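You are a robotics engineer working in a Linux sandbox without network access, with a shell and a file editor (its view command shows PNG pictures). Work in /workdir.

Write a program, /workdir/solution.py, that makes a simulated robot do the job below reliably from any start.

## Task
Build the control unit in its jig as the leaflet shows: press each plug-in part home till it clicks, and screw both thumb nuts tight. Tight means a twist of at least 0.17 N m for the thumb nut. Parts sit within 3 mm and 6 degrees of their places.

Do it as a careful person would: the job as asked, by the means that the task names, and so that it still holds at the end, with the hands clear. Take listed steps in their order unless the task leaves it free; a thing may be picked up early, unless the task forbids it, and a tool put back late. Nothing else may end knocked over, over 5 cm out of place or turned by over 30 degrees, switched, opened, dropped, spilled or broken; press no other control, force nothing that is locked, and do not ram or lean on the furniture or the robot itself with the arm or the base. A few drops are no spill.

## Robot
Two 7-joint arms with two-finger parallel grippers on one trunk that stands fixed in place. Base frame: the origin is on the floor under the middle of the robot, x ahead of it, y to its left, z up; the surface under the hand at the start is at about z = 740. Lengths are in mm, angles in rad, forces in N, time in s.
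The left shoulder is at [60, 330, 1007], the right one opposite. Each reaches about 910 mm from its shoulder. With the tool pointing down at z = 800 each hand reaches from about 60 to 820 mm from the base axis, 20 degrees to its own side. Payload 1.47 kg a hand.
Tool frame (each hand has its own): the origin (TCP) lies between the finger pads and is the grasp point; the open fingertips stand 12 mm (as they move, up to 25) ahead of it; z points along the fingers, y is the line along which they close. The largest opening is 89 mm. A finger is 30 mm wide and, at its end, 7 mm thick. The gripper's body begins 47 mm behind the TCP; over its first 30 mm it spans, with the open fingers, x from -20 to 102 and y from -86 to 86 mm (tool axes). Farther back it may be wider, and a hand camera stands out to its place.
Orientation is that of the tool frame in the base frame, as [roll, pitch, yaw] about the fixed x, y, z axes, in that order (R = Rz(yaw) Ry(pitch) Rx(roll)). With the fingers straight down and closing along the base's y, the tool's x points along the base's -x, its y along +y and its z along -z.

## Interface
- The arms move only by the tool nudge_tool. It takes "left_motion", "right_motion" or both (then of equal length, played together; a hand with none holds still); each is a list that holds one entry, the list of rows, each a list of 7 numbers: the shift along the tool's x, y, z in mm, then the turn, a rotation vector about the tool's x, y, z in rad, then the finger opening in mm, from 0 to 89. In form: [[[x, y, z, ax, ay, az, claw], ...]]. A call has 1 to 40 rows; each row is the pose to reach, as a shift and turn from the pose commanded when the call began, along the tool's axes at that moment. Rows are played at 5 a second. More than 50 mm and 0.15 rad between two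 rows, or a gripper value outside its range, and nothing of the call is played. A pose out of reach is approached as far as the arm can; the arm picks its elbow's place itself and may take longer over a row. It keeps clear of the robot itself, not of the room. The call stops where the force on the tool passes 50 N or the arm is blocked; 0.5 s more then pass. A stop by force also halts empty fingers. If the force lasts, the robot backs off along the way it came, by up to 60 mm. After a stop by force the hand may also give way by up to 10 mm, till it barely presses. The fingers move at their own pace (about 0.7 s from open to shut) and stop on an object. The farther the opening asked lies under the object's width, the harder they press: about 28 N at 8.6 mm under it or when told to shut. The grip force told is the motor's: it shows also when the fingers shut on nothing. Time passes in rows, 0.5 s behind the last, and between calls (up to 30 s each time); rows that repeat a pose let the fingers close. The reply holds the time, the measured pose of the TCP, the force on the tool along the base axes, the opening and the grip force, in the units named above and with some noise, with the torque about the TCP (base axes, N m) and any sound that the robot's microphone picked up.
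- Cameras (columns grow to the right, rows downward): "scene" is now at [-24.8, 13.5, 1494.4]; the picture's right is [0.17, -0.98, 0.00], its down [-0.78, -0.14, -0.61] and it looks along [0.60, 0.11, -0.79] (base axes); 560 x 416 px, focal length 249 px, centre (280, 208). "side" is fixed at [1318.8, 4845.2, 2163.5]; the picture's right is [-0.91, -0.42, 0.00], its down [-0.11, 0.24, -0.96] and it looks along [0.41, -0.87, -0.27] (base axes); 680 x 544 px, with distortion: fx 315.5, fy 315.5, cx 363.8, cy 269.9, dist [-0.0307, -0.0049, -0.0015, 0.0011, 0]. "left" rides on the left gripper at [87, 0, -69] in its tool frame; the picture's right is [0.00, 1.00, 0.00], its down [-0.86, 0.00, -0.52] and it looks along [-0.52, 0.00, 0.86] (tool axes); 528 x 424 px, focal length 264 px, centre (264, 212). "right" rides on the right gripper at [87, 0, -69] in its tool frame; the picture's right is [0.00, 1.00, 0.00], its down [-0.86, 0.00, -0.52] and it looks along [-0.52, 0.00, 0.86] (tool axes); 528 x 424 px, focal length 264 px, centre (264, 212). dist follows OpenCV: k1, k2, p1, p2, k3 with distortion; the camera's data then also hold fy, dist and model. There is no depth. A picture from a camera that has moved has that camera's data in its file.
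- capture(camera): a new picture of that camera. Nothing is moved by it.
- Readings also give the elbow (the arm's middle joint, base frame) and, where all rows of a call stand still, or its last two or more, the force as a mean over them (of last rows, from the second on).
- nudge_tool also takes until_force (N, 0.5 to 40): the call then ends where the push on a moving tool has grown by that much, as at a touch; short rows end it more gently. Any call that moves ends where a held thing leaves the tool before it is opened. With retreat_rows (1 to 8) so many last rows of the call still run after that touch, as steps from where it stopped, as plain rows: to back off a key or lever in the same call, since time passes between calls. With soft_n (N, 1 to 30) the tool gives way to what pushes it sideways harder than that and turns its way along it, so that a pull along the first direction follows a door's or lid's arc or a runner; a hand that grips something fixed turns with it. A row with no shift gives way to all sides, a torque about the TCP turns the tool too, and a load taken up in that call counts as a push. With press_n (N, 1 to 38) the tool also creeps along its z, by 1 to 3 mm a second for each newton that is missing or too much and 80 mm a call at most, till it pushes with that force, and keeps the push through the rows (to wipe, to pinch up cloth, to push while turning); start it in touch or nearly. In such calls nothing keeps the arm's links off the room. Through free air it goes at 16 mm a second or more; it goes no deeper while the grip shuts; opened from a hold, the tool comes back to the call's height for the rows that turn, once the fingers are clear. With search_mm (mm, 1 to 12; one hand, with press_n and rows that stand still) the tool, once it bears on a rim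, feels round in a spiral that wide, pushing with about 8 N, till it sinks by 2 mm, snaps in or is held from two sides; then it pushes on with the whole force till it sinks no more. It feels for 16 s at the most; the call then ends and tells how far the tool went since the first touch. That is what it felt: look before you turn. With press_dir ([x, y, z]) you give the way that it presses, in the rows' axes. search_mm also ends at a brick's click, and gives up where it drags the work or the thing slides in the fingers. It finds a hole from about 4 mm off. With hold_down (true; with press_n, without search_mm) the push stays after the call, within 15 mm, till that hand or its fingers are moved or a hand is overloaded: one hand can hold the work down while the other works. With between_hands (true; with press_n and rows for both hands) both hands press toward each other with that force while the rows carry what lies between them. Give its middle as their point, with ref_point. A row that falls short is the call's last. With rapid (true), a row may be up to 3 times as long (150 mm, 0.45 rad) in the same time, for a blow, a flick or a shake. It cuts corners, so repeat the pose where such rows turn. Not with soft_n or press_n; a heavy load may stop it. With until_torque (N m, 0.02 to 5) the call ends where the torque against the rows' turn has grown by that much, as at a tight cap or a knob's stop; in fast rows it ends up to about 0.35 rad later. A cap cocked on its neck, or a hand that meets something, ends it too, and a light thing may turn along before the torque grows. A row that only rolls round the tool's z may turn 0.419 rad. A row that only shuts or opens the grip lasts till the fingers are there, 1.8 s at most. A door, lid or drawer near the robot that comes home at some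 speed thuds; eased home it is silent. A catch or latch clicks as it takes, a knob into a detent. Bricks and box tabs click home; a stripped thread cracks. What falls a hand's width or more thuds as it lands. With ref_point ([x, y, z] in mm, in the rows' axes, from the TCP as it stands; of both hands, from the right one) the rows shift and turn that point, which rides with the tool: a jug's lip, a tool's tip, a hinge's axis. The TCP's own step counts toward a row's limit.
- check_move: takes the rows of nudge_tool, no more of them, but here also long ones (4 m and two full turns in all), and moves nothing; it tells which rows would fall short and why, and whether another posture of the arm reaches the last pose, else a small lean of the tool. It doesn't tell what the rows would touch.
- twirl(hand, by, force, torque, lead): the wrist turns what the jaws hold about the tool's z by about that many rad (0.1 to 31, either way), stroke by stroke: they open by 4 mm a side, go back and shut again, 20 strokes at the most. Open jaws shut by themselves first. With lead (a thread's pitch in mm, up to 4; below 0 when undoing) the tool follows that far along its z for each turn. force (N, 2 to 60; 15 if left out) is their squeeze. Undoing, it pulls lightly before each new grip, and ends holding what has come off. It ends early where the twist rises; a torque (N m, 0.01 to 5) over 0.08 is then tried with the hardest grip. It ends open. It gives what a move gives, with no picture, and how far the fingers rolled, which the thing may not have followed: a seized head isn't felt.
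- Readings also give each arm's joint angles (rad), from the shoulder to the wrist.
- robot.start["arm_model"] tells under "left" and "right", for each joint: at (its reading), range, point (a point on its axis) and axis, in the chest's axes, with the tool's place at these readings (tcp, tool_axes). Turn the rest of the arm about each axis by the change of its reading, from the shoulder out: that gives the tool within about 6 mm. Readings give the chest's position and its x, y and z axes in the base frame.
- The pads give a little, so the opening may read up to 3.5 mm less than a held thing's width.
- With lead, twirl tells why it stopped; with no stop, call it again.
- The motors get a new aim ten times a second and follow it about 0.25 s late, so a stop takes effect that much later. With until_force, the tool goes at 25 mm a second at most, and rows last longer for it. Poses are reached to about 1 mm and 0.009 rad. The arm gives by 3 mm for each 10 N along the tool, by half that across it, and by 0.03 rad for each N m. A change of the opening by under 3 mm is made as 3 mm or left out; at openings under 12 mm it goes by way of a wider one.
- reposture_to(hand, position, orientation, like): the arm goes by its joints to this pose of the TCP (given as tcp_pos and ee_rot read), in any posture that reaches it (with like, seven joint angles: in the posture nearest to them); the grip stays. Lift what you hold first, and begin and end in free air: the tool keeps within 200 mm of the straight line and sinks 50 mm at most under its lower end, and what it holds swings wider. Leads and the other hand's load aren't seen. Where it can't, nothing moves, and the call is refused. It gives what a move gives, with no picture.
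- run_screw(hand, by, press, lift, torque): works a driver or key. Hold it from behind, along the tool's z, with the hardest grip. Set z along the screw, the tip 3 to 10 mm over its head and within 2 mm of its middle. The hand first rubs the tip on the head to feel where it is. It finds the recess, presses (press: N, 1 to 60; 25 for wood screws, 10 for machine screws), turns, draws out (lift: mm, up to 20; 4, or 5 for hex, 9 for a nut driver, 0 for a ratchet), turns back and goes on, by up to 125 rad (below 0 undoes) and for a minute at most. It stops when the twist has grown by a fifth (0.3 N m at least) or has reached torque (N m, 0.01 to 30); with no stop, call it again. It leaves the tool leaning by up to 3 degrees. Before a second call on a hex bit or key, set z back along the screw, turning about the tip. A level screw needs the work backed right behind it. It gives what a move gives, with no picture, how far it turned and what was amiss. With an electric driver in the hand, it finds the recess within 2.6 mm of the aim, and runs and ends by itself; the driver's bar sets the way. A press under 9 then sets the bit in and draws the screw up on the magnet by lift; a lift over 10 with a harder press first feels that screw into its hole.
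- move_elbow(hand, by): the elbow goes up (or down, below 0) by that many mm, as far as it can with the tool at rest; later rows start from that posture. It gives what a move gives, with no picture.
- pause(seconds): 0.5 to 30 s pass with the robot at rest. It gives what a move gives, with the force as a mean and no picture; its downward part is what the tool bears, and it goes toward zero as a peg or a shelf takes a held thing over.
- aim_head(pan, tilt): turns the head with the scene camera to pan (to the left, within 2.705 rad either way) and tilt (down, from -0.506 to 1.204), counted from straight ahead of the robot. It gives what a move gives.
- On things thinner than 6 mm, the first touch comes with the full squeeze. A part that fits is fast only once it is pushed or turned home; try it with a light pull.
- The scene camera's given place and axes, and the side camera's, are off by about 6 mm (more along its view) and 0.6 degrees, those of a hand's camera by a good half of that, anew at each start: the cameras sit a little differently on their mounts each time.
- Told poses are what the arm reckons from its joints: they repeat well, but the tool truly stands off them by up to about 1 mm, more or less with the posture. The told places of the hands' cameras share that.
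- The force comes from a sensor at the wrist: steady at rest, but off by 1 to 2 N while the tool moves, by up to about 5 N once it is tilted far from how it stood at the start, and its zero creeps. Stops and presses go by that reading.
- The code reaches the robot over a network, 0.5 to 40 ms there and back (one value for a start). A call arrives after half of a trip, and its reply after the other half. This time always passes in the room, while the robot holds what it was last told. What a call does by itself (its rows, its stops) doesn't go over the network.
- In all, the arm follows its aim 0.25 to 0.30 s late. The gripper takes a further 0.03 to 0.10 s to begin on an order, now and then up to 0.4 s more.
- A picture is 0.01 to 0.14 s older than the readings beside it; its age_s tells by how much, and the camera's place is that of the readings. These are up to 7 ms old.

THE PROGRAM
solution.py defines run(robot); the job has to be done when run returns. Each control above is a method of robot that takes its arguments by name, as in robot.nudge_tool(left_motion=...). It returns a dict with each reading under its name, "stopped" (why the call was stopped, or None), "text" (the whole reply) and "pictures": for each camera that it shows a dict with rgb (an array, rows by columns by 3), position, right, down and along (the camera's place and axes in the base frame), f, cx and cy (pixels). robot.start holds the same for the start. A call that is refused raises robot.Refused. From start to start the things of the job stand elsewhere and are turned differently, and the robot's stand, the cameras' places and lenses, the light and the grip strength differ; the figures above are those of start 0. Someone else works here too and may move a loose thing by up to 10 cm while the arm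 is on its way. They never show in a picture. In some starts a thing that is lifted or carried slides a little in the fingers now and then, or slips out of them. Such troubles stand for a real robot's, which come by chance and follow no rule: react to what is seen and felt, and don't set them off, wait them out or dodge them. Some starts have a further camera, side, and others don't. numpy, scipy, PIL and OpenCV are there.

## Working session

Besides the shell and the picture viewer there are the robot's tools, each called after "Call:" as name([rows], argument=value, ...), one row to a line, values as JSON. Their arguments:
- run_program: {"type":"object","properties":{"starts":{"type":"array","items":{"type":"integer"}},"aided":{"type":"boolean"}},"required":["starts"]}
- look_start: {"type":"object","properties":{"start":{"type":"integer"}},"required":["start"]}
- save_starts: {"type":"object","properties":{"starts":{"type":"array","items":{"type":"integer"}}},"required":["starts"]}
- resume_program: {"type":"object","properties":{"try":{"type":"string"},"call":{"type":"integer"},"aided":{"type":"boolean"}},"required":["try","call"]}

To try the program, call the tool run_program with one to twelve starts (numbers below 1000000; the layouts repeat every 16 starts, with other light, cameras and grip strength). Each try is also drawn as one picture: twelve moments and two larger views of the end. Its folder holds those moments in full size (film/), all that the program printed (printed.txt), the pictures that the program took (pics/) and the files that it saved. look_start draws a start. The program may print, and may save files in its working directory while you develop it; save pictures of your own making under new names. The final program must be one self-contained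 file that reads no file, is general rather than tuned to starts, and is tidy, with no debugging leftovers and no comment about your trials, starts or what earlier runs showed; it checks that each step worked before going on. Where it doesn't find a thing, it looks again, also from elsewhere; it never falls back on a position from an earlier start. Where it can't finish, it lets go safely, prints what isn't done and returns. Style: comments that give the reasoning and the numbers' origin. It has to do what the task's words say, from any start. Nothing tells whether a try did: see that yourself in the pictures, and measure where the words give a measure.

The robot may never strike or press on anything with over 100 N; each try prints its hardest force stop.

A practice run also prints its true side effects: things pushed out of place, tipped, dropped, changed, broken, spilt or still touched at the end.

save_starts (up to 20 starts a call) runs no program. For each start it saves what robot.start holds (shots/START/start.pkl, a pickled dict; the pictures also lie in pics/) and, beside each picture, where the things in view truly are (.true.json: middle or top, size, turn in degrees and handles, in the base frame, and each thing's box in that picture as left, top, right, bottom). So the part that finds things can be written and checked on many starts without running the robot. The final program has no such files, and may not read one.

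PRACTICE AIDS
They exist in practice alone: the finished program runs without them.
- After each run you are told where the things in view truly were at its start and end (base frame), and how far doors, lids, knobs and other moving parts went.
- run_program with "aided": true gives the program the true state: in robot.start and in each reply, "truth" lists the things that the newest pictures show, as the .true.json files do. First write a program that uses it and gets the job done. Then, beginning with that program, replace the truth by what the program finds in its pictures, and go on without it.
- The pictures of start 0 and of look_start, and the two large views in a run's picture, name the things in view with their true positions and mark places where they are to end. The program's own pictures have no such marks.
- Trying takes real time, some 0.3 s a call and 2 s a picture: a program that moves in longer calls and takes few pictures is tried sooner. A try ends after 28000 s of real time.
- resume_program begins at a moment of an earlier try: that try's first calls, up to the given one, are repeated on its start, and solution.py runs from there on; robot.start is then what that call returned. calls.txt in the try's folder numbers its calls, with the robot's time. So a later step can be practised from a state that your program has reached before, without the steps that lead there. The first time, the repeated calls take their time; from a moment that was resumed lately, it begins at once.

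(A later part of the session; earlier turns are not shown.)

```bash
cd /workdir && cat src/50_arm.py src/60_grasp.py
```

```text
# ---------------------------------------------------------------------------
# Moving an arm.
# ---------------------------------------------------------------------------
HAND_SHADE = 0.25                                 # the share of the light that gets under a hand
EASY_REACH = 520                                  # from the shoulder, with the elbow near square


class Trouble(Exception):
    """A step did not work out. It may be worth another try."""


def way(A, B, speed):
    """Rows for the straight way from A to B, at 5 rows a second."""
    distance, angle = apart(A, B)
    count = int(max(5 * distance / speed, angle / 0.14)) + 1
    return [between(A, B, (row + 1) / count) for row in range(count)]


class Chain:
    """An arm's joints, from the model that the robot gives of it."""

    def __init__(self, model, chest):
        self.zero = np.array(model["at"])
        self.points = at(chest, model["point"])
        self.axes = unit(np.array(model["axis"]) @ chest[:3, :3].T)
        x, _, z = np.array(model["tool_axes"])
        self.tool = chest @ pose(model["tcp"], frame(x, z))
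        self.shoulder = self.points[0]
        # Leave room for small moves, and keep the elbow bent: it is straight at 0.4.
        self.low, self.high = np.transpose(model["range"]) + [[0.12], [-0.12]]
        self.low[3] = 0.76

    def forward(self, joints):
        T, axes, points = np.eye(4), [], []
        for axis, point, angle in zip(self.axes, self.points, joints - self.zero):
            axes.append(T[:3, :3] @ axis)
            points.append(at(T, point))
            T = T @ about(point, turn(axis * angle))
        return T @ self.tool, np.array(axes), np.array(points)

    def refine(self, T, joints):
        """Damped Newton steps from these joints to the pose; None if it isn't reached.
        The upper arm rolls only where nothing else helps, so the elbow stays up."""
        ease = np.array([1, 1, 0.15, 1, 1, 1, 1.0])
        for _ in range(40):
            now, axes, points = self.forward(joints)
            error = np.r_[(T[:3, 3] - now[:3, 3]) / 300, rotvec(T @ inv(now))]
            if abs(error).max() < 3e-4:
                return joints
            slopes = np.c_[np.cross(axes, now[:3, 3] - points) / 300, axes].T
            free = ease
            for _ in range(2):
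                eased = slopes * free
                step = free * (eased.T @ np.linalg.solve(eased @ eased.T + 1e-4 * np.eye(6), error))
                free = ease * np.where(step > 0, joints < self.high, joints > self.low)
            joints = np.clip(joints + step / max(1, 2 * abs(step).max()), self.low, self.high)
        return None

    def solve(self, T):
        """Joints for this pose with the arm in an upright plane, or None."""
        if norm(at(T, [0, 0, -247]) - self.shoulder) > 720:      # wrist beyond the links' lengths
            return None
        joints = np.array([heading(T[:3, 3] - self.shoulder) * self.axes[0, 2], 0.2, 0, 1.8, 0, 1.2, 0])
        now, axes, _ = self.forward(joints)
        roll = rotvec(align(T[:3, 2], now[:3, 2]) @ T[:3, :3] @ now[:3, :3].T) @ axes[6]
        for last in [roll] + [roll - np.sign(roll) * 2 * np.pi] * int(abs(roll) > 2):
            found = self.refine(T, np.clip([*joints[:6], last], self.low, self.high))
            if found is not None and abs(found[2]) < 0.9:
                return found
        return None


class Arm:
    """One arm with its gripper and camera. All poses are in the base frame."""

    def __init__(self, robot, name, readings, bench):
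        self.robot, self.name, self.readings, self.bench = robot, name, readings, bench
        chest = pose(readings["chest position"], np.transpose(readings["chest axes"]))
        self.chain = Chain(readings["arm_model"][name], chest)
        self.side = np.sign(self.chain.shoulder[1])
        self.other, self.parked, self.clicks = None, False, 0
        self.mount, self.gain = CAMERA, np.full(3, 1 / 160)
        # The tool's pose as told with a picture is the steadier one; fix leads to it.
        self.fix = np.zeros(3)
        self.aim, self.claw = self.told, 89.0     # what was last commanded
        self.load, self.grip = None, None         # the kind held, and its pose in the tool frame

    def reading(self, what):
        return np.array(self.readings[f"{self.name}_{what}"], float)

    @property
    def told(self):
        R = Rotation.from_euler("xyz", self.reading("ee_rot")).as_matrix()
        return pose(self.reading("tcp_pos"), R)

    @property
    def tool(self):
        return pose(self.fix) @ self.told

    @property
    def goal(self):
        return pose(self.fix) @ self.aim

    @property
    def gap(self):
        return max(0.0, float(self.reading("finger_gap")))

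    def reaches(self, T):
        return self.chain.solve(T) is not None

    def call(self, control, **arguments):
        try:
            reply = getattr(self.robot, control)(**arguments)
        except self.robot.Refused as refusal:
            raise Trouble(f"{control} was refused: {refusal}") from None
        self.readings.update(reply)
        self.clicks += any(sound in str(reply.get("heard")) for sound in ("snap", "click"))
        return reply

    def bodies(self):
        return [(fingers(self.gap), self.tool), (knuckles(self.gap), self.tool)]

    def look(self, shade=1.0):
        picture = self.call("capture", camera=self.name)["pictures"][self.name]
        camera = pose(picture["position"], frame(picture["right"], picture["along"]))
        self.fix = (camera @ inv(CAMERA) - self.told)[:3, 3]
        return View(picture, self.tool @ self.mount, self.bodies(), self.gain, shade)

    def calibrate(self, views):
        """Find how the camera sits on its mount from where it sees its own fingers,
        and its colour cast from the mat. Returns the views, corrected."""
        self.gain = balance(views)
        own = [View(view.picture, self.mount, [(knuckles(self.gap), np.eye(4))], self.gain)
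               for view in views]
        # The fingers say little about the camera's pitch; square_up finds that.
        fit = Fit(fingers(self.gap), np.eye(4), own, (9, 9, 9, 0.005, 1e-5, 0.005),
                  (14, 10, 6, 4, 2, 1.5))
        change = inv(self.mount) @ inv(fit.T) @ self.mount
        self.mount = self.mount @ change
        return [view.remounted(change, self.gain) for view in views]

    def square_up(self, shape, T, views):
        """Find how the camera is turned, from a fixed thing seen with the wrist turned
        three ways. It is turned about the fingertips, which so stay where they were seen."""
        yaw, extra = heading(T[:3, 3] - self.chain.shoulder), []
        for swing in (-1.6, 0, 1.6):
            self.go(pose(T[:3, 3] + 125 * Z, down(yaw + swing)))
            extra.append(self.look())
        hinge, change, moved = at(inv(self.mount), 10 * Z), np.eye(4), np.zeros(9)
        for reach in (7, 5, 3, 2, 1.5):
            rows = []
            for view in (view.remounted(change, self.gain) for view in extra):
                slopes, *rest = edge_rows(shape, T, view, T[:3, 3], reach, 4, True)
                turning = slopes[:, 3:] + np.cross(T[:3, 3] - at(view.T, hinge), slopes[:, :3])
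                rows.append((np.c_[slopes, -turning @ view.T[:3, :3]], *rest))
            step = robust_step(rows, reach, (5, 5, 5, 0.001, 0.001, 0.05, 0.01, 0.01, 2e-4), moved)[0]
            moved += step
            T = pose(step[:3]) @ about(T[:3, 3], turn(step[3:6])) @ T
            change = change @ about(hinge, turn(step[6:]))
        self.mount, T[2, 3] = self.mount @ change, self.bench.table
        return T, [view.remounted(change, self.gain) for view in views + extra]

    def play(self, poses, claw=None, **options):
        """Send the tool through these poses, one row each."""
        self.claw = self.claw if claw is None else float(np.clip(claw, 0, 89))
        steps = [inv(self.goal) @ T for T in poses]
        rows = [np.r_[step[:3, 3], rotvec(step), self.claw].tolist() for step in steps]
        reply = self.call("nudge_tool", **{f"{self.name}_motion": [rows]}, **options)
        self.aim, self.parked = self.aim @ steps[-1], False
        if reply["stopped"] or np.greater(apart(self.aim, self.told), (1.5, 0.015)).any():
            self.aim = self.told                  # the next rows count from where it got to
        return reply

    def line(self, *targets, speed=150, claw=None):
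        """Straight moves through free air."""
        poses = [T for leg in zip((self.goal, *targets), targets) for T in way(*leg, speed)]
        for first in range(0, len(poses), 40):
            self.check(self.play(poses[first:first + 40], claw))

    def feel(self, T, force=6, creep=4):
        """A straight move that ends at a touch. Its last creep mm go at 5 mm/s, so
        that the arm's lag adds only some 4 N. Returns how far it fell short."""
        distance = apart(self.goal, T)[0]
        left = np.arange(min(creep, int(distance)), -1, -1.0)
        count = min(int((distance - left[0]) / 5) + 1, 40 - len(left))
        left = np.r_[np.linspace(distance, left[0], count + 1)[1:-1], left]
        poses = [between(T, self.goal, share) for share in left / max(distance, 1e-6)]
        stopped = self.play(poses, until_force=force)["stopped"]
        return apart(self.tool, T)[0] if stopped else 0.0

    def back_off(self, distance, speed=60):
        self.line(self.goal @ pose([0, 0, -distance]), speed=speed)

    def take(self, kind, T):
        """Shut the fingers on a part at pose T; returns whether they hold it, squared up or
        as it lay. They press hardest from 8.6 mm under its width on, and the pads give by
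        up to 3.5 mm."""
        opening, grips = self.claw, (squared(kind, inv(self.tool) @ T), inv(self.tool) @ T)
        self.play([self.goal], kind.width(grips[0]) - 10)
        for grip in grips:
            if -3.6 < self.gap - kind.width(grip) < 1.5:
                self.load, self.grip = kind, grip
                return True
        self.release(opening)
        return False

    @property
    def empty(self):
        return self.gap < self.claw + 2

    def check_load(self):
        if self.empty:
            raise Trouble(f"the {self.load.name} slipped out of the {self.name} hand")

    def regard(self, views):
        """See how the load lies in the fingers now; the last view counts double, as it may
        have slid just before. One camera can't tell a slide along its line of sight, so a
        slide is taken to go mostly along the fingers, as weight and pushes do. A large
        part also pivots between the pads."""
        kind, found = self.load, []
        views = [view.moved(self.mount @ inv(view.T)) for view in views + views[-1:]]
        slack, reaches, pitches = (0.3, 0.03, 1, 0.001, 0.03, 0.001), (4, 2, 1.5), [0]
        if kind.large:
            slack, reaches, pitches = (2, 0.3, 2, 0.02, 0.05, 0.02), (9, 6, 4, 2, 1.5), [0, 0.12, -0.12]
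            views = views[-1:]
        for slide, pitch in itertools.product((0, 3, -3, 6, -6, 9), pitches):
            grip = pose(slide * Z) @ about(tip(self.gap) * Z, turn(pitch * Y)) @ self.grip
            found.append(Sighting(kind, grip, views, slack, reaches, creases=True))
            found[-1].rating -= 0.003 * abs(slide)
        held = best_of(found)
        note("held", kind.name, np.array([f.rating for f in found]).reshape(6, -1).max(1) * 10, at(held.T, kind.top) - at(self.grip, kind.top), rotvec(held.T @ inv(self.grip)))
        self.grip = held.T

    def bear(self, force, shift=0 * Z, **options):
        """Push straight down, shifting the aim at the pace at which the force changes."""
        poses = [pose(shift * (1 - 0.5 ** row)) @ self.goal for row in range(1, 9)]
        self.play(poses, press_n=force, press_dir=(-self.goal[2, :3]).tolist(), **options)
        self.aim = self.told
        note("bear", force, options, self.reading("contact_force"), self.tool[:3, 3], self.clicks)

    def press(self):
        """Push down harder and harder till it clicks, then ease off; returns whether it did.
        Under the push the arm yields outward by 0.26 mm/N (measured), which would jam a
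        plug, so the aim moves in by as much, and gives way to what side force is left."""
        inward = towards(heading(self.chain.shoulder - self.tool[:3, 3]))
        clicks, idle, shifts = self.clicks, self.reading("contact_force"), []
        for last, force in itertools.pairwise((0, 10, 18, 24, 29, 34, 38, 38)):
            sideways = (self.reading("contact_force") - idle) * [1, 1, 0]
            shifts.append(0.26 * (force - last) * inward + 0.3 * sideways)
            self.bear(force, shifts[-1])
            if self.clicks > clicks or self.reading("contact_force")[2] < force - 4:
                break                             # home, or sliding in the fingers
        self.bear(1, -sum(shifts))
        return self.clicks > clicks

    def search(self, radius):
        """Feel round for the way down."""
        self.bear(9, search_mm=radius)
        self.bear(1)

    def release(self, opening):
        self.play([self.goal], opening)
        self.load = None

    def check(self, reply):
        if reply["stopped"]:
            raise Trouble(f"the {self.name} arm stopped: {reply['stopped']}")

    def clear(self, poses, margin):
        """Whether the hand and its load keep this far from everything at all poses."""
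        room = self.bench.room()
        bodies = [(hand_hull(round(self.gap)), np.eye(4))]
        bodies.append((self.load.shape, self.grip) if self.load else (hand_hull(89), np.eye(4)))
        return all(room.clearance(shape, T @ place, margin) >= margin
                   for T in poses for shape, place in bodies)

    def raised(self, T, height):
        """The pose above T, drawn in toward the shoulder as far as the reach asks."""
        inward = towards(heading(self.chain.shoulder - T[:3, 3]))
        rise = max(0.0, self.bench.table + height - T[2, 3])
        for pull in range(0, 200, 15):
            above = pose(rise * Z + pull * inward) @ T
            if self.reaches(above):
                return above
        return pose(rise * Z) @ T

    def swing(self, T, joints, splits=2):
        """Go by the joints; where the robot finds no way, in two halves."""
        told = pose(-self.fix) @ T
        try:
            reply = self.call("reposture_to", hand=self.name, position=told[:3, 3].tolist(),
                              orientation=Rotation.from_matrix(told[:3, :3]).as_euler("xyz").tolist(),
                              like=joints.tolist())
        except Trouble:
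            if not splits:
                raise
            halfway = (self.reading("joint angles") + joints) / 2
            self.swing(pose(20 * Z) @ self.chain.forward(halfway)[0], halfway, splits - 1)
            self.swing(T, joints, splits - 1)
        else:
            self.aim, self.parked = self.told if reply["stopped"] else told, False
            self.check(reply)

    def go(self, T, claw=None, alone=True):
        """To any pose in free air: straight if it is near, else up, over and down.
        Nothing on the bench overhangs, so the ways up and down are free."""
        joints, now = self.chain.solve(T), self.reading("joint angles")
        if joints is None:
            raise Trouble(f"{T[:3, 3].round()} is out of the {self.name} arm's reach")
        if alone:
            self.other.park()
        if abs(joints - now).max() > 0.9 or not self.clear(way(self.goal, T, 75)[:-1], 6):
            for height in (170, 240, 330):        # over the studs ... over the leaflet
                ends = self.raised(self.goal, height), self.raised(T, height)
                first, last = self.chain.refine(ends[0], now), self.chain.refine(ends[1], joints)
                if last is None:
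                    continue
                path = np.linspace(now if first is None else first, last, 16)[1:-1]
                if self.clear([self.chain.forward(step)[0] for step in path], 12):
                    break
            else:
                raise Trouble(f"the {self.name} arm has no free way to {T[:3, 3].round()}")
            if apart(self.goal, ends[0])[0] > 3:
                self.line(ends[0])
            self.swing(ends[1], last)
        self.line(T, T, claw=claw)                # the second row lets the arm come to rest
        if np.greater(apart(self.tool, T), (1.5, 0.015)).any():
            self.line(T)

    def approach(self, T, claw=None, alone=True):
        """Come to T from the side, with one picture there and one at T. The arm's posture
        is nearly the same in both, so they tell well where things are from the tool."""
        above = pose(35 * Z) @ T if self.load else T @ pose(-35 * Z)
        for side in (-50 * X, 55 * Y, -55 * Y, 0 * X):
            aside = above @ pose(side)
            if self.reaches(aside) and self.clear(way(above, aside, 60), 8):
                break
        self.go(aside, claw, alone)
        first = self.look(HAND_SHADE)
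        self.line(above, T, T, speed=100)
        return [first, self.look(HAND_SHADE)]

    def park(self):
        """Out to its own side, high and near the trunk."""
        if not self.parked:
            self.go(pose([300, self.side * 480, 1000], down(0)), alone=False)
            self.parked = True

    def viewpoint(self, xy, height):
        """A free pose with the camera over xy, looking nearly straight down."""
        yaw = heading(xy[:2] - self.chain.shoulder[:2])
        for pull, rise in sorted(itertools.product(range(175, -151, -25), (0, 25, 50, 100)), key=norm):
            R = down(yaw, 0.35 + pull / 400)
            eye = [*xy[:2], self.bench.table + height + rise] - pull * towards(yaw)
            T = pose(eye - R @ CAMERA[:3, 3], R)
            if self.reaches(T) and self.clear([T], 15):
                return T
        raise Trouble(f"the {self.name} camera can't get over {np.round(xy[:2])}")

    def look_down(self, xy, height):
        self.go(self.viewpoint(np.asarray(xy, float), height), None if self.load else 80)
        return self.look()


# ---------------------------------------------------------------------------
# Choosing a grasp. A part is fitted from a TOP grasp. One that lies is taken by a
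# SIDE grasp, which leaves its top free for the other hand. Where neither can be
# had, ANY grasp serves to move it to a better place.
# ---------------------------------------------------------------------------
TOP, SIDE, ANY = "top", "side", "any"
PITCHES = np.radians([0, 15, -15, 30, -30, 45, -45])
FINGER_EDGE = 15.7                                # half a finger's width


@functools.lru_cache(256)
def sweep(width, opening):
    """The room that the fingers pass through as they shut."""
    end, inner, solids = max(tip(width), tip(opening)), width / 2 + 1, []
    for wide, thick, short in ((31.4, 7.6, 0), (15, 14.6, 9)):
        outer = opening / 2 + thick
        solids += [(None, box(0, side * (inner + outer) / 2, wide, outer - inner, -20, end - short))
                   for side in SIDES]
    return Shape(solids)


def hand_fits(room, tool, width, opening, margin=0.4):
    """Whether the hand has room to open and shut there."""
    return (room.clearance(sweep(width, opening), tool, margin) >= margin
            and room.clearance(hand_hull(round(opening), False), tool, 3) >= 3)


class Grasp:
    """The tool's pose on a part at pose T, the part's width there and the opening to come with."""

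    def __init__(self, kind, T, use, tool, width, play, cost):
        self.kind, self.T, self.tool, self.grip = kind, T, tool, inv(tool) @ T
        self.width, self.opening, self.cost = width, min(width + 2 * play, 89), cost
        self.use = use


def twins(kind, T):
    """The poses in which a part looks as it does at T and offers other grasps."""
    found = [T] + [T @ about(kind.shape.middle, turn(np.pi * X))] * kind.two_way
    if not kind.round:
        return found
    if abs(T[2, 2]) < 0.7:
        return [pose(twin[:3, 3], frame(Z, twin[:3, 2])) for twin in found]
    return [twin @ spin(step * np.pi / 12 * Z) for twin in found for step in range(6)]


@functools.lru_cache(None)
def holds(kind, square, use):
    """The ways to lay the fingers on a part, with the tool's axes along SQUARE[square]
    of the part's. Each is a cost, a pitch and the pose of the fingertips' middle, as
    seen from the middle of the part's body."""
    x_up, y_up, z_up = SQUARE[square][2].round()
    half = abs(SQUARE[square].T @ kind.body) / 2
    # Shift and depth place the tips' middle or, in a pitched grasp, their lower corner.
    pitches, shifts = PITCHES, np.arange(-18, 19, 3)
    depths = half[2] - np.array([0.45, 1.2, 2.2, 3.5, 5, 6.5, 8.5, 11, 14, 18, 22])
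    if use == TOP and z_up < 0:
        depths = kind.bite * np.array([1, 0.85, 0.7, 0.55]) - half[2]
        if not kind.large:
            pitches, shifts = [0], [0] if kind is NUT else [0, 4, -4, 8, -8]
    elif use == SIDE and x_up < 0:
        pitches, shifts = [0], [FINGER_EDGE + kind.bite + 1 - half[0]]
    elif use != ANY:
        return []
    # The pads meet a face of the body, or only a line: a cylinder's flank, a blade's end.
    face, margin, risk = half * [1, 0, 1], 0.0, 0.0
    if kind.round and not y_up:
        face, margin = half * abs(np.array([x_up, 0, z_up])), 1.5
    elif kind.round:
        face = 0.75 * face
    elif y_up and kind is not COPPER:
        face, margin, risk = half * X, 0.4, 4.0   # so squeezed, a part tends to spring out
    face = np.array(list(itertools.product(np.linspace(-0.9, 0.9, 9), [0], np.linspace(-0.9, 0.9, 9)))) * face
    found = []
    for pitch, shift, depth in itertools.product(pitches, shifts, depths[depths < 9]):
        tips = pose([shift, 0, depth], turn(pitch * Y)) @ pose(np.sign(pitch) * FINGER_EDGE * X)
        x, _, z = at(inv(tips), face).T           # the pads end 1 mm short of the finger's edges
        covered = (abs(x) < FINGER_EDGE - 1 - margin) & (z < -1 - margin)
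        overlap = -z[covered].min(initial=0)
        if covered.mean() >= 0.09 and overlap > 1.6:
            cost = 2 * abs(pitch) - np.log(covered.mean()) + abs(face[covered, 0].mean()) / 6
            found.append((cost + abs(shift) / 20 + max(risk, 3 * (3 - overlap)), pitch, tips))
    return found


def plan_grasp(arm, kind, T, use, room, accept=lambda grasp: True):
    """The best grasp that the arm reaches and has room for, or None. Steep, square, deep
    and centred grasps with much play beside the part come first. A skewed grasp
    leaves it to the shutting fingers to turn the part."""
    outward, choices, settings = towards(heading(T[:3, 3] - arm.chain.shoulder)), [], []
    skews = (0, 0.3, -0.3, 0.6, -0.6) if use == ANY else (0,)
    for twin, square, skew in itertools.product(twins(kind, T), range(len(SQUARE)), skews):
        R = SQUARE[square] @ turn(skew * Z)
        anchor = twin @ pose(kind.top - Z * kind.body[2] / 2, R)
        if anchor[2, 2] > -0.65 or skew and kind.round and abs(R[2, 2]) > 0.5:
            continue
        width = abs(R[:, 1]) @ kind.body
        if use == ANY:
            across = at(inv(anchor) @ twin, kind.shape.points)[:, 1]
            width, anchor = np.ptp(across).round(1), anchor @ pose(Y * (across.min() + across.max()) / 2)
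        cost = 8 * (1 + anchor[2, 2]) + 7 * abs(skew) - 0.2 * anchor[:3, 0] @ outward
        choices += [(cost + extra + 8 / play, len(settings), pitch, tips, play)
                    for extra, pitch, tips in holds(kind, square, use) for play in (7, 4.5, 2.5, 1.5)]
        settings.append((twin, anchor, width))
    close, ruled_out = room.around(at(T, kind.top), 55 + kind.body.max()), set()
    for cost, setting, pitch, tips, play in sorted(choices, key=lambda choice: choice[0]):
        if (setting, pitch) in ruled_out:
            continue
        twin, anchor, width = settings[setting]
        tool = anchor @ tips @ pose(-tip(width) * Z)
        if close.clearance(sweep(width, width + 2 * play), tool, 0.4) >= 0.4:
            grasp = Grasp(kind, twin, use, tool, width, play, cost)
            if (hand_fits(room, tool, width, grasp.opening) and arm.reaches(tool)
                    and arm.reaches(tool @ pose(-65 * Z)) and accept(grasp)):
                return grasp
            ruled_out.add((setting, pitch))
    return None
```

```bash
cd /workdir && cat src/00_head.py src/20_models.py src/40_bench.py; dev/tr 018 | cut -c1-170 | head -120
```

```text
"""Build the control unit in its jig."""
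import copy
import functools
import itertools

import cv2
import numpy as np
from scipy.spatial import ConvexHull
from scipy.spatial.transform import Rotation


# ---------------------------------------------------------------------------
# The gripper, in its tool frame.
# ---------------------------------------------------------------------------
CAMERA = pose([87, 0, -69], Rotation.from_euler("xyz", [-0.5435, 0, np.pi / 2]).as_matrix())


def tip(gap):
    """How far the fingertips stand ahead of the TCP; they swing on 55 mm links."""
    return np.sqrt(55 ** 2 - (gap / 2 - 9) ** 2) - 29.8


def finger_plate(y0, y1, width, back, front, corner):
    rim = [(side * (width / 2 - corner * (1 - np.cos(a))), front - corner * (1 - np.sin(a)))
           for side in (-1, 1) for a in (0, np.pi / 4, np.pi / 2)]
    rim += [(-width / 2, back), (width / 2, back)]
    return np.array([(x, y, z) for x, z in rim for y in (y0, y1)])


@functools.lru_cache(64)
def fingers(gap):
    """Pad, plate and rib of both fingers, as measured in close pictures. They
    touch things 1.6 mm sooner than they seem to."""
    end, y = tip(gap) - 1.6, gap / 2 - 0.1
    layers = ((0, 1.9, 29.3, 1.0, 3), (1.9, 6.9, 31.4, 0, 3), (6.9, 13.9, 15, 8.1, 4.6))
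    return Shape([("black", finger_plate(side * (y + inner), side * (y + outer), width,
                                         end - 44, end - short, corner))
                  for side in (-1, 1) for inner, outer, width, short, corner in layers])


@functools.lru_cache(64)
def knuckles(gap):
    """Blocks around all that lies between the fingers and the gripper's body."""
    return Shape([(None, box(0, 0, 36, 172, -80, -42))]
                 + [(None, np.vstack([box(0, side * (gap / 2 + 15), 33, 30, -47, tip(gap) - 37),
                                      box(0, side * 47, 36, 78, -80, -37)])) for side in (-1, 1)])


@functools.lru_cache(256)
def hand_hull(gap, with_fingers=True):
    """The room that the hand takes."""
    end = tip(gap)
    layers = [(33, 20, 38)] + [(31.4, 7, 0), (15, 14, 9)] * with_fingers
    solids = [box(0, side * (gap + thick) / 2, width, thick, -47, end - short)
              for side in (-1, 1) for width, thick, short in layers]
    solids += [np.vstack([box(0, 0, 16, gap + 40, -47, end - 36),
                          box(0, 0, 36, 125 + gap / 2, -80, -45)]),
               np.vstack([box(0, 0, 40, 110, -50, -47), box(0, 0, 80, 130, -150, -85)]),
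               box(61, 0, 82, 46, -100, -47),     # the camera and its bracket
               rod(0, 0, 100, -300, -150, sides=8)]
    return Shape([(None, corners) for corners in solids])


# ---------------------------------------------------------------------------
# The things of the job. All sizes were measured in calibrated pictures from
# several sides. The unit's frame has x to the right as seen from its labelled
# front, y to its back and z up.
# ---------------------------------------------------------------------------
SIDES = (-1, 1)
STUDS = [(-84, 5), (84, 5)]
RELAY_SOCKETS = [(-69, 48), (-23, 48), (23, 48), (69, 48)]
FUSE_SOCKETS = [(-79, -43), (-52, -43), (-25, -43), (2, -43)]
LINK_SOCKETS = [(40, -43), (76, -43)]
CAPACITOR_SOCKETS = [(-56, 2), (-28, 2)]
MODULE_SOCKET = (46, 2)
TRANSFORMER = (2, 2)
CASE_FLOOR, POST_TOP, CASE_RIM, STUD_TOP = 12, 20, 26, 75

JIG = Shape(
    [("grey", box(0, 0, 252, 195.5, 0, 8)), ("grey", box(0, 0, 206, 150, 8, CASE_FLOOR)),
     ("label", box(0, -91, 68.5, 11.2, 7.5, 8.1))]
    + [("grey", box(s * 103.3, 0, 3, 154, 8, CASE_RIM)) for s in SIDES]
    + [("grey", box(0, s * 75.5, 209.6, 3, 8, CASE_RIM)) for s in SIDES]
    + [("post", rod(s * x, y, 14, CASE_FLOOR, POST_TOP)) for s in SIDES
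       for x, y in ((88, 50), (88, -50), (30, 50), (30, -50), STUDS[1])]
    + [("steel", rod(x, y, 4.8, POST_TOP, STUD_TOP, 1, 8)) for x, y in STUDS]
    + [("black", box(s * 50, -82.5, 33.5, 11, 11.5, 25.3, 1)) for s in SIDES]
    + [("stop", box(s * 109.3, t * 70.5, 6.6, 30, 8, 16)) for s in SIDES for t in SIDES]
    + [("stop", box(s * 97.6, t * 82.2, 30, 6.6, 8, 16)) for s in SIDES for t in SIDES]
    + [("nest", box(s * 21.8, t * 12.8, 2, 10, CASE_FLOOR, 15)) for s in SIDES for t in SIDES]
    + [("nest", box(s * 17.8, t * 16.8, 10, 2, CASE_FLOOR, 15)) for s in SIDES for t in SIDES])

TRAY = Shape(
    [("grey", box(0, 0, 260, 240, 0, 6)), ("label", box(0, -111.5, 68.5, 11.2, 5.5, 6.1))]
    + [("holder", box(x, 29, 30, 30, 6, 17.3)) for x in (-90, -30, 30, 90)]
    + [("holder", box(x, -30.5, 15.5, 33.3, 6, 16.3)) for x in (-100, -50)]
    + [("holder", box(x, -85, 7.4, 22.2, 6, 13.7)) for x in (-105, -65, -25, 15)]
    + [("holder", box(80, -85, 43.7, 9, 6, 13.7))]
    + [("holder", rod(x, 89, 4, 6, 20, sides=8)) for x in (-105, -65)])

# An A3 sheet that leans back; its frame lies in the middle of its lower edge.
SHEET = pose([0, 0, 4], turn(X * np.radians(60.5)))
LEAFLET = Shape([("grey", at(SHEET, box(0, 149.5, 420, 299, -2, 0)))])

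BOARD = Shape(
    [("board", box(0, 0, 196, 138, 0, 2.2)),
     ("dark", box(*TRANSFORMER, 22.5, 22, 2.2, 21.5)),
     ("yellow", box(*TRANSFORMER, 24.2, 12.1, 3, 24.4)),
     ("dark", box(*MODULE_SOCKET, 44, 10, 2.2, 10))]
    + [("white", box(x, y, 30, 30, 2.2, 13)) for x, y in RELAY_SOCKETS]
    + [("white", rod(x, y, 24, 2.2, 10)) for x, y in CAPACITOR_SOCKETS]
    + [("dark", box(x, y, 7.5, 23, 2.2, 10)) for x, y in FUSE_SOCKETS]
    + [("dark", box(x, y, 16, 34, 2.2, 12)) for x, y in LINK_SOCKETS]
    + [("gold", rod(x, y, 9, 1.5, 2.25)) for x, y in STUDS])

COVER = Shape(
    [("black", box(0, 0, 209.6, 153.4, 0, 41.2)), ("black", box(0, 5, 80, 15, 41.2, 57.5)),
     ("white", box(0, -44, 90.3, 30.2, 40.5, 41.3)), ("yellow", box(0, -68, 180, 6.6, 40.5, 41.3))]
    + [("hole", rod(x, y, 6.7, 40.5, 41.25)) for x, y in STUDS])

# How a small part can rest. Its frame lies in the middle of its top, z up.
UPRIGHT, X_UP, Y_UP, OVERTURNED = (turn(axis * np.pi / 2) for axis in (0 * X, -Y, X, 2 * X))
AXES = (X, Y, Z, -X, -Y, -Z)
SQUARE = [frame(x, z) for x in AXES for z in AXES if x @ z == 0]     # all 24 turns of a cube


class Kind:
    """A sort of part. body is the box (x, y, height) that fingers may take it by,
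    top the middle of that box's top, and bite how far down they take it to fit it.
    rests holds its usual ways to lie, rare the others."""

    def __init__(self, name, count, shape, body, bite, rests=(), rare=(), round_=False,
                 two_way=False, top=(0, 0, 0)):
        self.name, self.count, self.shape, self.bite = name, count, shape, bite
        self.body, self.top = np.array(body, float), np.array(top, float)
        self.rests, self.rare, self.round, self.two_way = list(rests), list(rare), round_, two_way
        self.colour, self.height = shape.colours[0], top[2] - shape.low[2]
        self.large = shape.radius > 100

    def width(self, grip):
        """How wide it is between the fingers, at this pose in the tool frame."""
        if self.large:
            return abs(grip[1, :3]).round() @ self.body
        return np.ptp(self.shape.points @ grip[1, :3]).round(1)


def fuse(colour):
    solids = [(colour, box(0, 0, 4.9, 18.9, -2, 0, 0.4)),
              (colour, box(0, 0, 4.5, 18.6, -12.4, -1, 0.4))]
    solids += [("tin", box(0, s * 4.65, 0.8, 5.2, -19, -12.4, 0.3)) for s in SIDES]
    return Kind(colour + " fuse", 1, Shape(solids), (4.8, 18.8, 12.4), 6.2,
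                [X_UP], [UPRIGHT, Y_UP, OVERTURNED])


def relay(colour, count):
    solids = [(colour, box(0, 0, 27.8, 27.8, -25, 0, 1.6))]
    solids += [("yellow", box(s * 8.1, 0, 1.3, 18.4, -34.7, -25, 0.3)) for s in SIDES]
    return Kind(colour + " relay", count, Shape(solids), (28, 28, 25), 10,
                [X_UP, Y_UP], [UPRIGHT, OVERTURNED])


FUSES = [fuse(colour) for colour in ("yellow", "red", "green", "blue")]
RELAYS = BLACK_RELAY, ORANGE_RELAY = relay("black", 3), relay("orange", 1)
RELAY_BODY = Shape([("black", BLACK_RELAY.shape.corners[0])])
COPPER = Kind("copper block", 1, Shape([("orange", box(0, 0, 40, 30, -8, 0, 0.6))]),
              (40, 30, 8), 4.4, [UPRIGHT], [X_UP, Y_UP], two_way=True)
MODULE = Kind("logic module", 1,
              Shape([("purple", box(0, 0, 39.6, 9, -27, 0, 1.5)),
                     ("yellow", box(0, 0, 34, 1.6, -33.8, -27, 0.5)),
                     ("label", box(0, 0, 29.3, 9.1, -19.3, -4.7))]),
              (40, 9, 27), 13, [Y_UP], [UPRIGHT, X_UP, OVERTURNED])
CAPACITOR = Kind("capacitor", 2,
                 Shape([("blue", rod(0, 0, 17.6, -32, 0, 1)), ("tin", rod(0, 0, 14, -1, 0.1))]),
                 (18, 18, 32), 15, [X_UP, UPRIGHT], [OVERTURNED], round_=True)
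LINK = Kind("bus link", 2,
            Shape([("orange", box(0, 0, 8.4, 30.5, -12.1, -2.2, 0.5)),
                   ("white", box(0, 0, 12.1, 21, -13, 0, 1.5))]
                  + [("orange", box(0, s * 13.1, 6.5, 1.2, -21.9, -12.1, 0.3)) for s in SIDES]),
            (12, 30.5, 12.5), 6.2, [X_UP], [UPRIGHT, OVERTURNED, Y_UP])
SPACER = Kind("spacer", 2,
              Shape([("white", rod(0, 0, 14, -42, 0)), ("hole", rod(0, 0, 5.6, -42.05, 0.05))]),
              (14, 14, 42), 18, [UPRIGHT, X_UP], round_=True, two_way=True)
NUT = Kind("thumb nut", 2,
           Shape([("yellow", rod(0, 0, 24.4, -14, 0)), ("hole", rod(0, 0, 5, -14.05, 0.05))]),
           (24.4, 24.4, 14), 10, [UPRIGHT], [X_UP], round_=True, two_way=True)
PLUGS = [MODULE, CAPACITOR, *RELAYS, *FUSES, LINK]
KINDS = [MODULE, BLACK_RELAY, ORANGE_RELAY, COPPER, CAPACITOR, NUT, LINK, *FUSES, SPACER]

# The board is taken by its transformer, the cover by its handle.
POWER_BOARD = Kind("power board", 1, BOARD, (24, 24, 22), 18, top=(*TRANSFORMER, 24.4))
UNIT_COVER = Kind("cover", 1, COVER, (80, 15, 16), 13.5, top=(0, 5, 57.5))


# ---------------------------------------------------------------------------
# What is known of the bench.
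# ---------------------------------------------------------------------------
LOOK_ALIKES = {"black": ("dark", "hole"), "yellow": ("gold", "stop")}
LEAST_RATING, SURE_RATING = 0.28, 0.6
MAT_AREA = (250, -480), (950, 850)                # opposite corners, as are the next two
WORK_AREA = (280, -440), (900, 480)               # the mat, as far as the hands reach over it
BEHIND_WORK = (680, -200), (960, 500)


class Room:
    """The table and the bodies on it, as something to keep clear of."""

    def __init__(self, points, table):
        self.points, self.table = points[np.argsort(points[:, 2])], table
        self.heights = self.points[:, 2].copy()

    def around(self, point, radius):
        return Room(self.points[norm(self.points - point) < radius], self.table)

    def clearance(self, shape, T, limit):
        corners = at(T, shape.points)
        low, high = corners.min(0) - limit, corners.max(0) + limit
        points = self.points[np.searchsorted(self.heights, low[2]):]
        points = points[((points > low) & (points < high)).all(1)]
        return min(corners[:, 2].min() - self.table, shape.distance(at(inv(T), points), limit))


class Bench:
    def __init__(self):
        self.table = 740.0
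        self.large = {}                           # shape: pose
        self.fitted = []                          # (shape, pose) of the small parts in the unit
        self.loose = []                           # sightings of the others
        self.empty_places = []                    # where the fingers have shut on nothing
        self.rim = None                           # the lines that bound the mat

    def bodies(self):
        return [*self.large.items(), *self.fitted]

    def wanted(self, kind):
        return kind.count - sum(shape is kind.shape for shape, _ in self.fitted)

    def known(self, kind):
        """The loose parts of a kind, as many as are still to be fitted, surest first."""
        parts = [part for part in self.loose if part.kind is kind]
        return sorted(parts, key=lambda part: -part.rating)[:self.wanted(kind)]

    def remember(self, part):
        if part.kind.large:
            self.large[part.kind.shape] = part.T
        else:
            self.loose.append(part)

    def forget(self, part):
        self.large.pop(part.kind.shape, None)
        self.loose = [other for other in self.loose if other is not part]

    def settle(self, shape, fit):
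        """Note where a large thing stands on the table, if the fit is good enough."""
        note("settle", fit and fit.support, fit and fit.T[:3, 3])
        if fit and fit.support > 0.13:
            self.large[shape] = pose([*fit.T[:2, 3], self.table], fit.T)
            return True
        return False

    def seek(self, shape, views, area):
        """Find a large thing. The jig and the tray face the robot; the others lie any way."""
        yaws = np.radians(range(-120, -59, 6) if shape in (JIG, TRAY) else range(0, 360, 6))
        height = 41 if shape is COVER else 8      # of most of what shows from above
        return self.settle(shape, find_large(shape, views, Plan(*area, 4), self.table, height, yaws))

    def room(self):
        bodies = self.bodies() + [(part.kind.shape, part.T) for part in self.loose]
        return Room(np.vstack([np.zeros((0, 3))] + [at(T, shape.skin) for shape, T in bodies]), self.table)

    def floors(self, xy):
        """The heights of the table and the large things round about a place."""
        around = np.vstack([rod(*xy[:2], size, self.table, self.table) for size in (16, 30, 44)])
        eye, tops = around.mean(0) + 1000 * Z, np.zeros(len(around))
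        for shape, T in self.bodies():
            depth = shape.cast(at(inv(T), eye), (around - eye) @ T[:3, :3])[0]
            tops = np.maximum(tops, 1000 * (1 - depth))
        return self.table + tops

    def explained(self, colours=None):
        """The solids of these colours (None: of all) in the large and the fitted things,
        the leaflet with its drawings, and the loose parts that are beyond doubt."""
        sure = [(part.kind.shape, part.T) for part in self.loose if part.rating > SURE_RATING]
        return [at(T, corners) for shape, T in sure for corners in shape.corners] + [
            at(T, corners) for shape, T in self.bodies()
            for colour, corners in zip(shape.colours, shape.corners)
            if (not colours or colour in colours or shape is LEAFLET) and corners is not TRAY.corners[0]]

    def spots(self, kind, views, plan):
        """Places where the kind's colour gathers and nothing known explains it."""
        if kind is SPACER:
            return self.spacer_spots(views, plan)
        found = plan.colour(views, self.table + 3 + kind.body.min() / 2, kind.colour, 0,
                            self.explained({kind.colour, *LOOK_ALIKES.get(kind.colour, ())}))
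        size = np.sqrt(np.sort(kind.body)[1:].prod())
        share = plan.blur(found, 0.6 * size) * self.on_mat(plan.xy)
        # A link shows only thin strips of copper, so little has to be enough.
        return plan.peaks(share, 0.025, size)[:kind.count + 3]

    def spacer_spots(self, views, plan):
        """A spacer has the tray's colour. One that stands is known by its bore, one
        that lies by edges that nothing known explains."""
        hidden = self.explained() + list(at(self.large[TRAY], TRAY.edges[TRAY.owners == 0, :2]))
        bores = plan.blend(views, self.table + SPACER.height + 3, lambda view, points:
                           cv2.dilate(view.bores(points), np.ones((5, 5))), self.explained({"board", "post"}))
        edges = plan.blend(views, self.table + 10, lambda view, points:
                           sample(view.edges, view.pixels(points)), hidden)
        inside = self.on_mat(plan.xy, 12)
        return (plan.peaks(plan.blur(bores, 2) * inside, 0.15, 14)[:8]
                + plan.peaks(plan.blur(edges, 8) * inside, 0.15, 30)[:4])

    def take_stock(self, view_sets, plan):
        """Renew what is known of the loose parts within the plan, large ones first.
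        Each set of views is of one camera; a part is fitted in the set that sees it best."""
        def seen(kind, xy):
            point, parts = np.array([*xy, self.table + 10]), []
            for chosen in sorted((best_views(own, point, 3) for own in view_sets),
                                 key=lambda best: sum(norm(view.T[:3, 3] - point) - 600 for view in best[:2])):
                if chosen and all(part.rating < SURE_RATING for part in parts):
                    part = sight(kind, xy, self.floors(xy), chosen)
                    # One view is easier to satisfy, and each empty grasp there raises doubt.
                    doubts = sum(norm(part.middle - place) < 15 for place in self.empty_places)
                    part.rating -= 0.12 * (len(chosen) == 1) + 0.04 * doubts
                    if (part.rating > LEAST_RATING and self.on_mat(part.middle[:2], -10)
                            and best_views(chosen, part.middle, 1, 15)):
                        parts.append(part)
            return parts

        views, found = [view for own in view_sets for view in own], []
        elsewhere = [part for part in self.loose if not plan.holds(part.middle)]
        self.loose = list(elsewhere)
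        for kind in KINDS:
            if self.wanted(kind):
                spots = [xy for xy in self.spots(kind, views, plan) if not self.on_leaflet(xy)]
                found += [part for xy in spots for part in seen(kind, xy)]
                # Where two claim a place, the larger has the edge: it explains more.
                found.sort(key=lambda part: -part.rating - part.kind.shape.radius / 55)
                self.loose = []
                for part in found + elsewhere:
                    if not any(map(part.overlaps, self.loose)):
                        self.loose.append(part)
        self.loose = [part for part in self.loose if part.rating > SURE_RATING or part in self.known(part.kind)]

    def free_places(self):
        """Points on the mat or the tray with even ground for a part and room for the fingers."""
        plan, points = Plan(*WORK_AREA, 8), self.room().points
        cells = np.round((points[:, :2] - plan.xy[0, 0]) / plan.cell).astype(int)
        inside = ((cells >= 0) & (cells < plan.xy.shape[:2])).all(1)
        tops = np.full(plan.xy.shape[:2], self.table)
        np.maximum.at(tops, tuple(cells[inside].T), points[inside, 2])
        part, hand = (cv2.getStructuringElement(cv2.MORPH_ELLIPSE, (size, size)) for size in (7, 9))
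        free = (cv2.dilate(tops, hand) - cv2.erode(tops, part) < 1) & (tops < self.table + 7)
        return plan.points(tops)[free & self.on_mat(plan.xy, 55)]

    def on_leaflet(self, xy):
        place = at(inv(self.large[LEAFLET]), [*xy, self.table])
        return abs(place[0]) < LEAFLET.high[0] and place[1] > 0

    def on_mat(self, xy, margin=0):
        return (xy @ self.rim[:, :2].T + self.rim[:, 2]).max(-1) < -margin

    def find_mat(self, views):
        plan = Plan(*MAT_AREA, 4)
        mat = cv2.erode(plan.colour(views, self.table, "mat"), np.ones((3, 3))) > 0.3
        _, labels, stats, _ = cv2.connectedComponentsWithStats(mat.astype(np.uint8))
        large = stats[labels, cv2.CC_STAT_AREA] * plan.cell ** 2 > 100 ** 2
        self.rim = ConvexHull(plan.xy[mat & large]).equations
== 018_start56
[178] capacitor: the fingers met something on their way to the capacitor
[240] capacitor: the fingers met something on their way to the capacitor
[790] bus link: the bus link is no longer where it was
== 018_start57
[1029] thumb nut: the left hand didn't get the thumb nut
[1055] thumb nut: it doesn't slip onto its stud
[1064] thumb nut: it doesn't slip onto its stud
== 018_start58
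[131] copper block: the copper block doesn't come to lie well
[213] copper block: the copper block doesn't come to lie well
[295] copper block: the copper block doesn't come to lie well
[1018] blue fuse: the left arm stopped: stopped in row 3 (left hand): the held thing left the tool; the commanded pose is now the measure
[1037] blue fuse: the blue fuse is no longer where it was
[1137] bus link: the left arm stopped: stopped in row 6 (left hand): the held thing left the tool; the commanded pose is now the measured
[1220] bus link: the left hand didn't get the bus link
[1224] bus link: the right arm stopped: stopped in row 7 (right hand): the held thing left the tool; the commanded pose is now the measur
[1401] thumb nut: the left arm stopped: stopped in row 5 (left hand): the held thing left the tool; the commanded pose is now the measure
[1460] thumb nut: it isn't home
[1477] thumb nut: the left arm stopped: stopped (left hand): the held thing left the tool; the commanded pose is now the measured one
[1560] thumb nut: it doesn't slip onto its stud
[1569] thumb nut: it doesn't slip onto its stud
[1578] thumb nut: it doesn't slip onto its stud
[1602] thumb nut: it doesn't slip onto its stud
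[1611] thumb nut: it doesn't slip onto its stud
[1620] thumb nut: it doesn't slip onto its stud
[1644] thumb nut: it doesn't slip onto its stud
[1653] thumb nut: it doesn't slip onto its stud
[1662] thumb nut: it doesn't slip onto its stud
[1686] thumb nut: it doesn't slip onto its stud
[1695] thumb nut: it doesn't slip onto its stud
== 018_start59
[121] power board: the left arm stopped: stopped in row 4 (left hand): the held thing left the tool; the commanded pose is now the measu
[161] logic module: the logic module is no longer where it was
[177] logic module: the right arm stopped: stopped in row 5 (right hand): the held thing left the tool; the commanded pose is now the me
[495] black relay: the right hand didn't get the black relay
[601] black relay: no black relay was found
[601] black relay: no hand can get at the black relay
[601] black relay: no black relay was found
[601] black relay: no black relay was found
[601] black relay: no black relay was found
[849] red fuse: the right arm stopped: stopped (right hand): the held thing left the tool; the commanded pose is now the measured one
[901] red fuse: no contact took it
[929] green fuse: the right arm stopped: stopped (right hand): the held thing left the tool; the commanded pose is now the measured one
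[1061] bus link: the right arm stopped: stopped in row 5 (right hand): the held thing left the tool; the commanded pose is now the measur
[1119] bus link: it isn't home
[1348] bus link: the right arm stopped: stopped in row 4 (right hand): the held thing left the tool; the commanded pose is now the measur
[1595] spacer: the left arm stopped: stopped in row 1 (left hand): the held thing left the tool; the commanded pose is now the measured o
[1702] cover: the cover doesn't come free
[1702] KeyError: <<run_path>.Shape object at 0x7f13c2224050>
== 018_start60
[75] copper block: the left arm stopped: stopped in row 5 (left hand): the held thing left the tool; the commanded pose is now the meas
[139] logic module: the left arm stopped: stopped in row 5 (left hand): the held thing left the tool; the commanded pose is now the meas
[726] blue fuse: the left hand didn't get the blue fuse
[726] blue fuse: no hand can get at the blue fuse
[746] blue fuse: the fingers met something on their way to the blue fuse
[746] blue fuse: no hand can get at the blue fuse
[760] blue fuse: the fingers met something on their way to the blue fuse
[776] blue fuse: the fingers met something on their way to the blue fuse
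[795] blue fuse: the fingers met something on their way to the blue fuse
[814] blue fuse: the fingers met something on their way to the blue fuse
[833] blue fuse: the fingers met something on their way to the blue fuse
[833] blue fuse: no hand can get at the blue fuse
[833] blue fuse: no hand can get at the blue fuse
[857] blue fuse: the left hand didn't get the blue fuse
[876] blue fuse: the fingers met something on their way to the blue fuse
[892] blue fuse: the fingers met something on their way to the blue fuse
== 018_start61
[151] logic module: the fingers met something on their way to the logic module
[169] logic module: the fingers met something on their way to the logic module
[343] black relay: the right arm stopped: stopped in row 3 (right hand): the held thing left the tool; the commanded pose is now the mea
[439] orange relay: the left arm stopped: stopped (left hand): the held thing left the tool; the commanded pose is now the measured one
== 018_start62
[73] copper block: the copper block is no longer where it was
[563] black relay: it isn't home
[563] black relay: no hand can get at the black relay
[604] black relay: the fingers met something on their way to the black relay
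[617] black relay: the fingers met something on their way to the black relay
== 018_start63
[176] capacitor: the capacitor is another way round than it seemed
[278] capacitor: the capacitor is another way round than it seemed
[865] bus link: the bus link is no longer where it was
[895] bus link: the bus link is no longer where it was
[924] bus link: the bus link is no longer where it was
[978] bus link: the bus link is no longer where it was
== 018_start64
[100] power board: the power board is no longer where it was
[1002] cover: it isn't home
[1011] cover: the cover is no longer where it was
[1022] cover: the cover is no longer where it was
[1071] cover: the cover is no longer where it was
[1082] cover: the cover is no longer where it was
[1093] cover: the cover is no longer where it was
[1104] cover: the cover is no longer where it was
[1115] cover: the cover is no longer where it was
[1128] cover: the fingers met something on their way to the cover
[1140] cover: the cover is no longer where it was
[1151] cover: the cover is no longer where it was
[1162] cover: the cover is no longer where it was
[1172] cover: the cover is no longer where it was
[1177] ValueError: Points cannot contain NaN
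== 018_start65
[36] ERR yellow fuse [820. -31. 782.] is out of the right arm's reach
[235] ERR copper block [738. -53. 791.] is out of the right arm's reach
[297] ERR yellow fuse [820. -31. 782.] is out of the right arm's reach
[353] ERR blue fuse 'NoneType' object has no attribute 'middle'
[416] ERR red fuse 'NoneType' object has no attribute 'middle'
[434] ERR green fuse 'NoneType' object has no attribute 'middle'
[644] ERR blue fuse no blue fuse was found
== 018_start66
== 018_start69
[177] capacitor: the capacitor is no longer where it was
[762] blue fuse: the right hand didn't get the blue fuse
```

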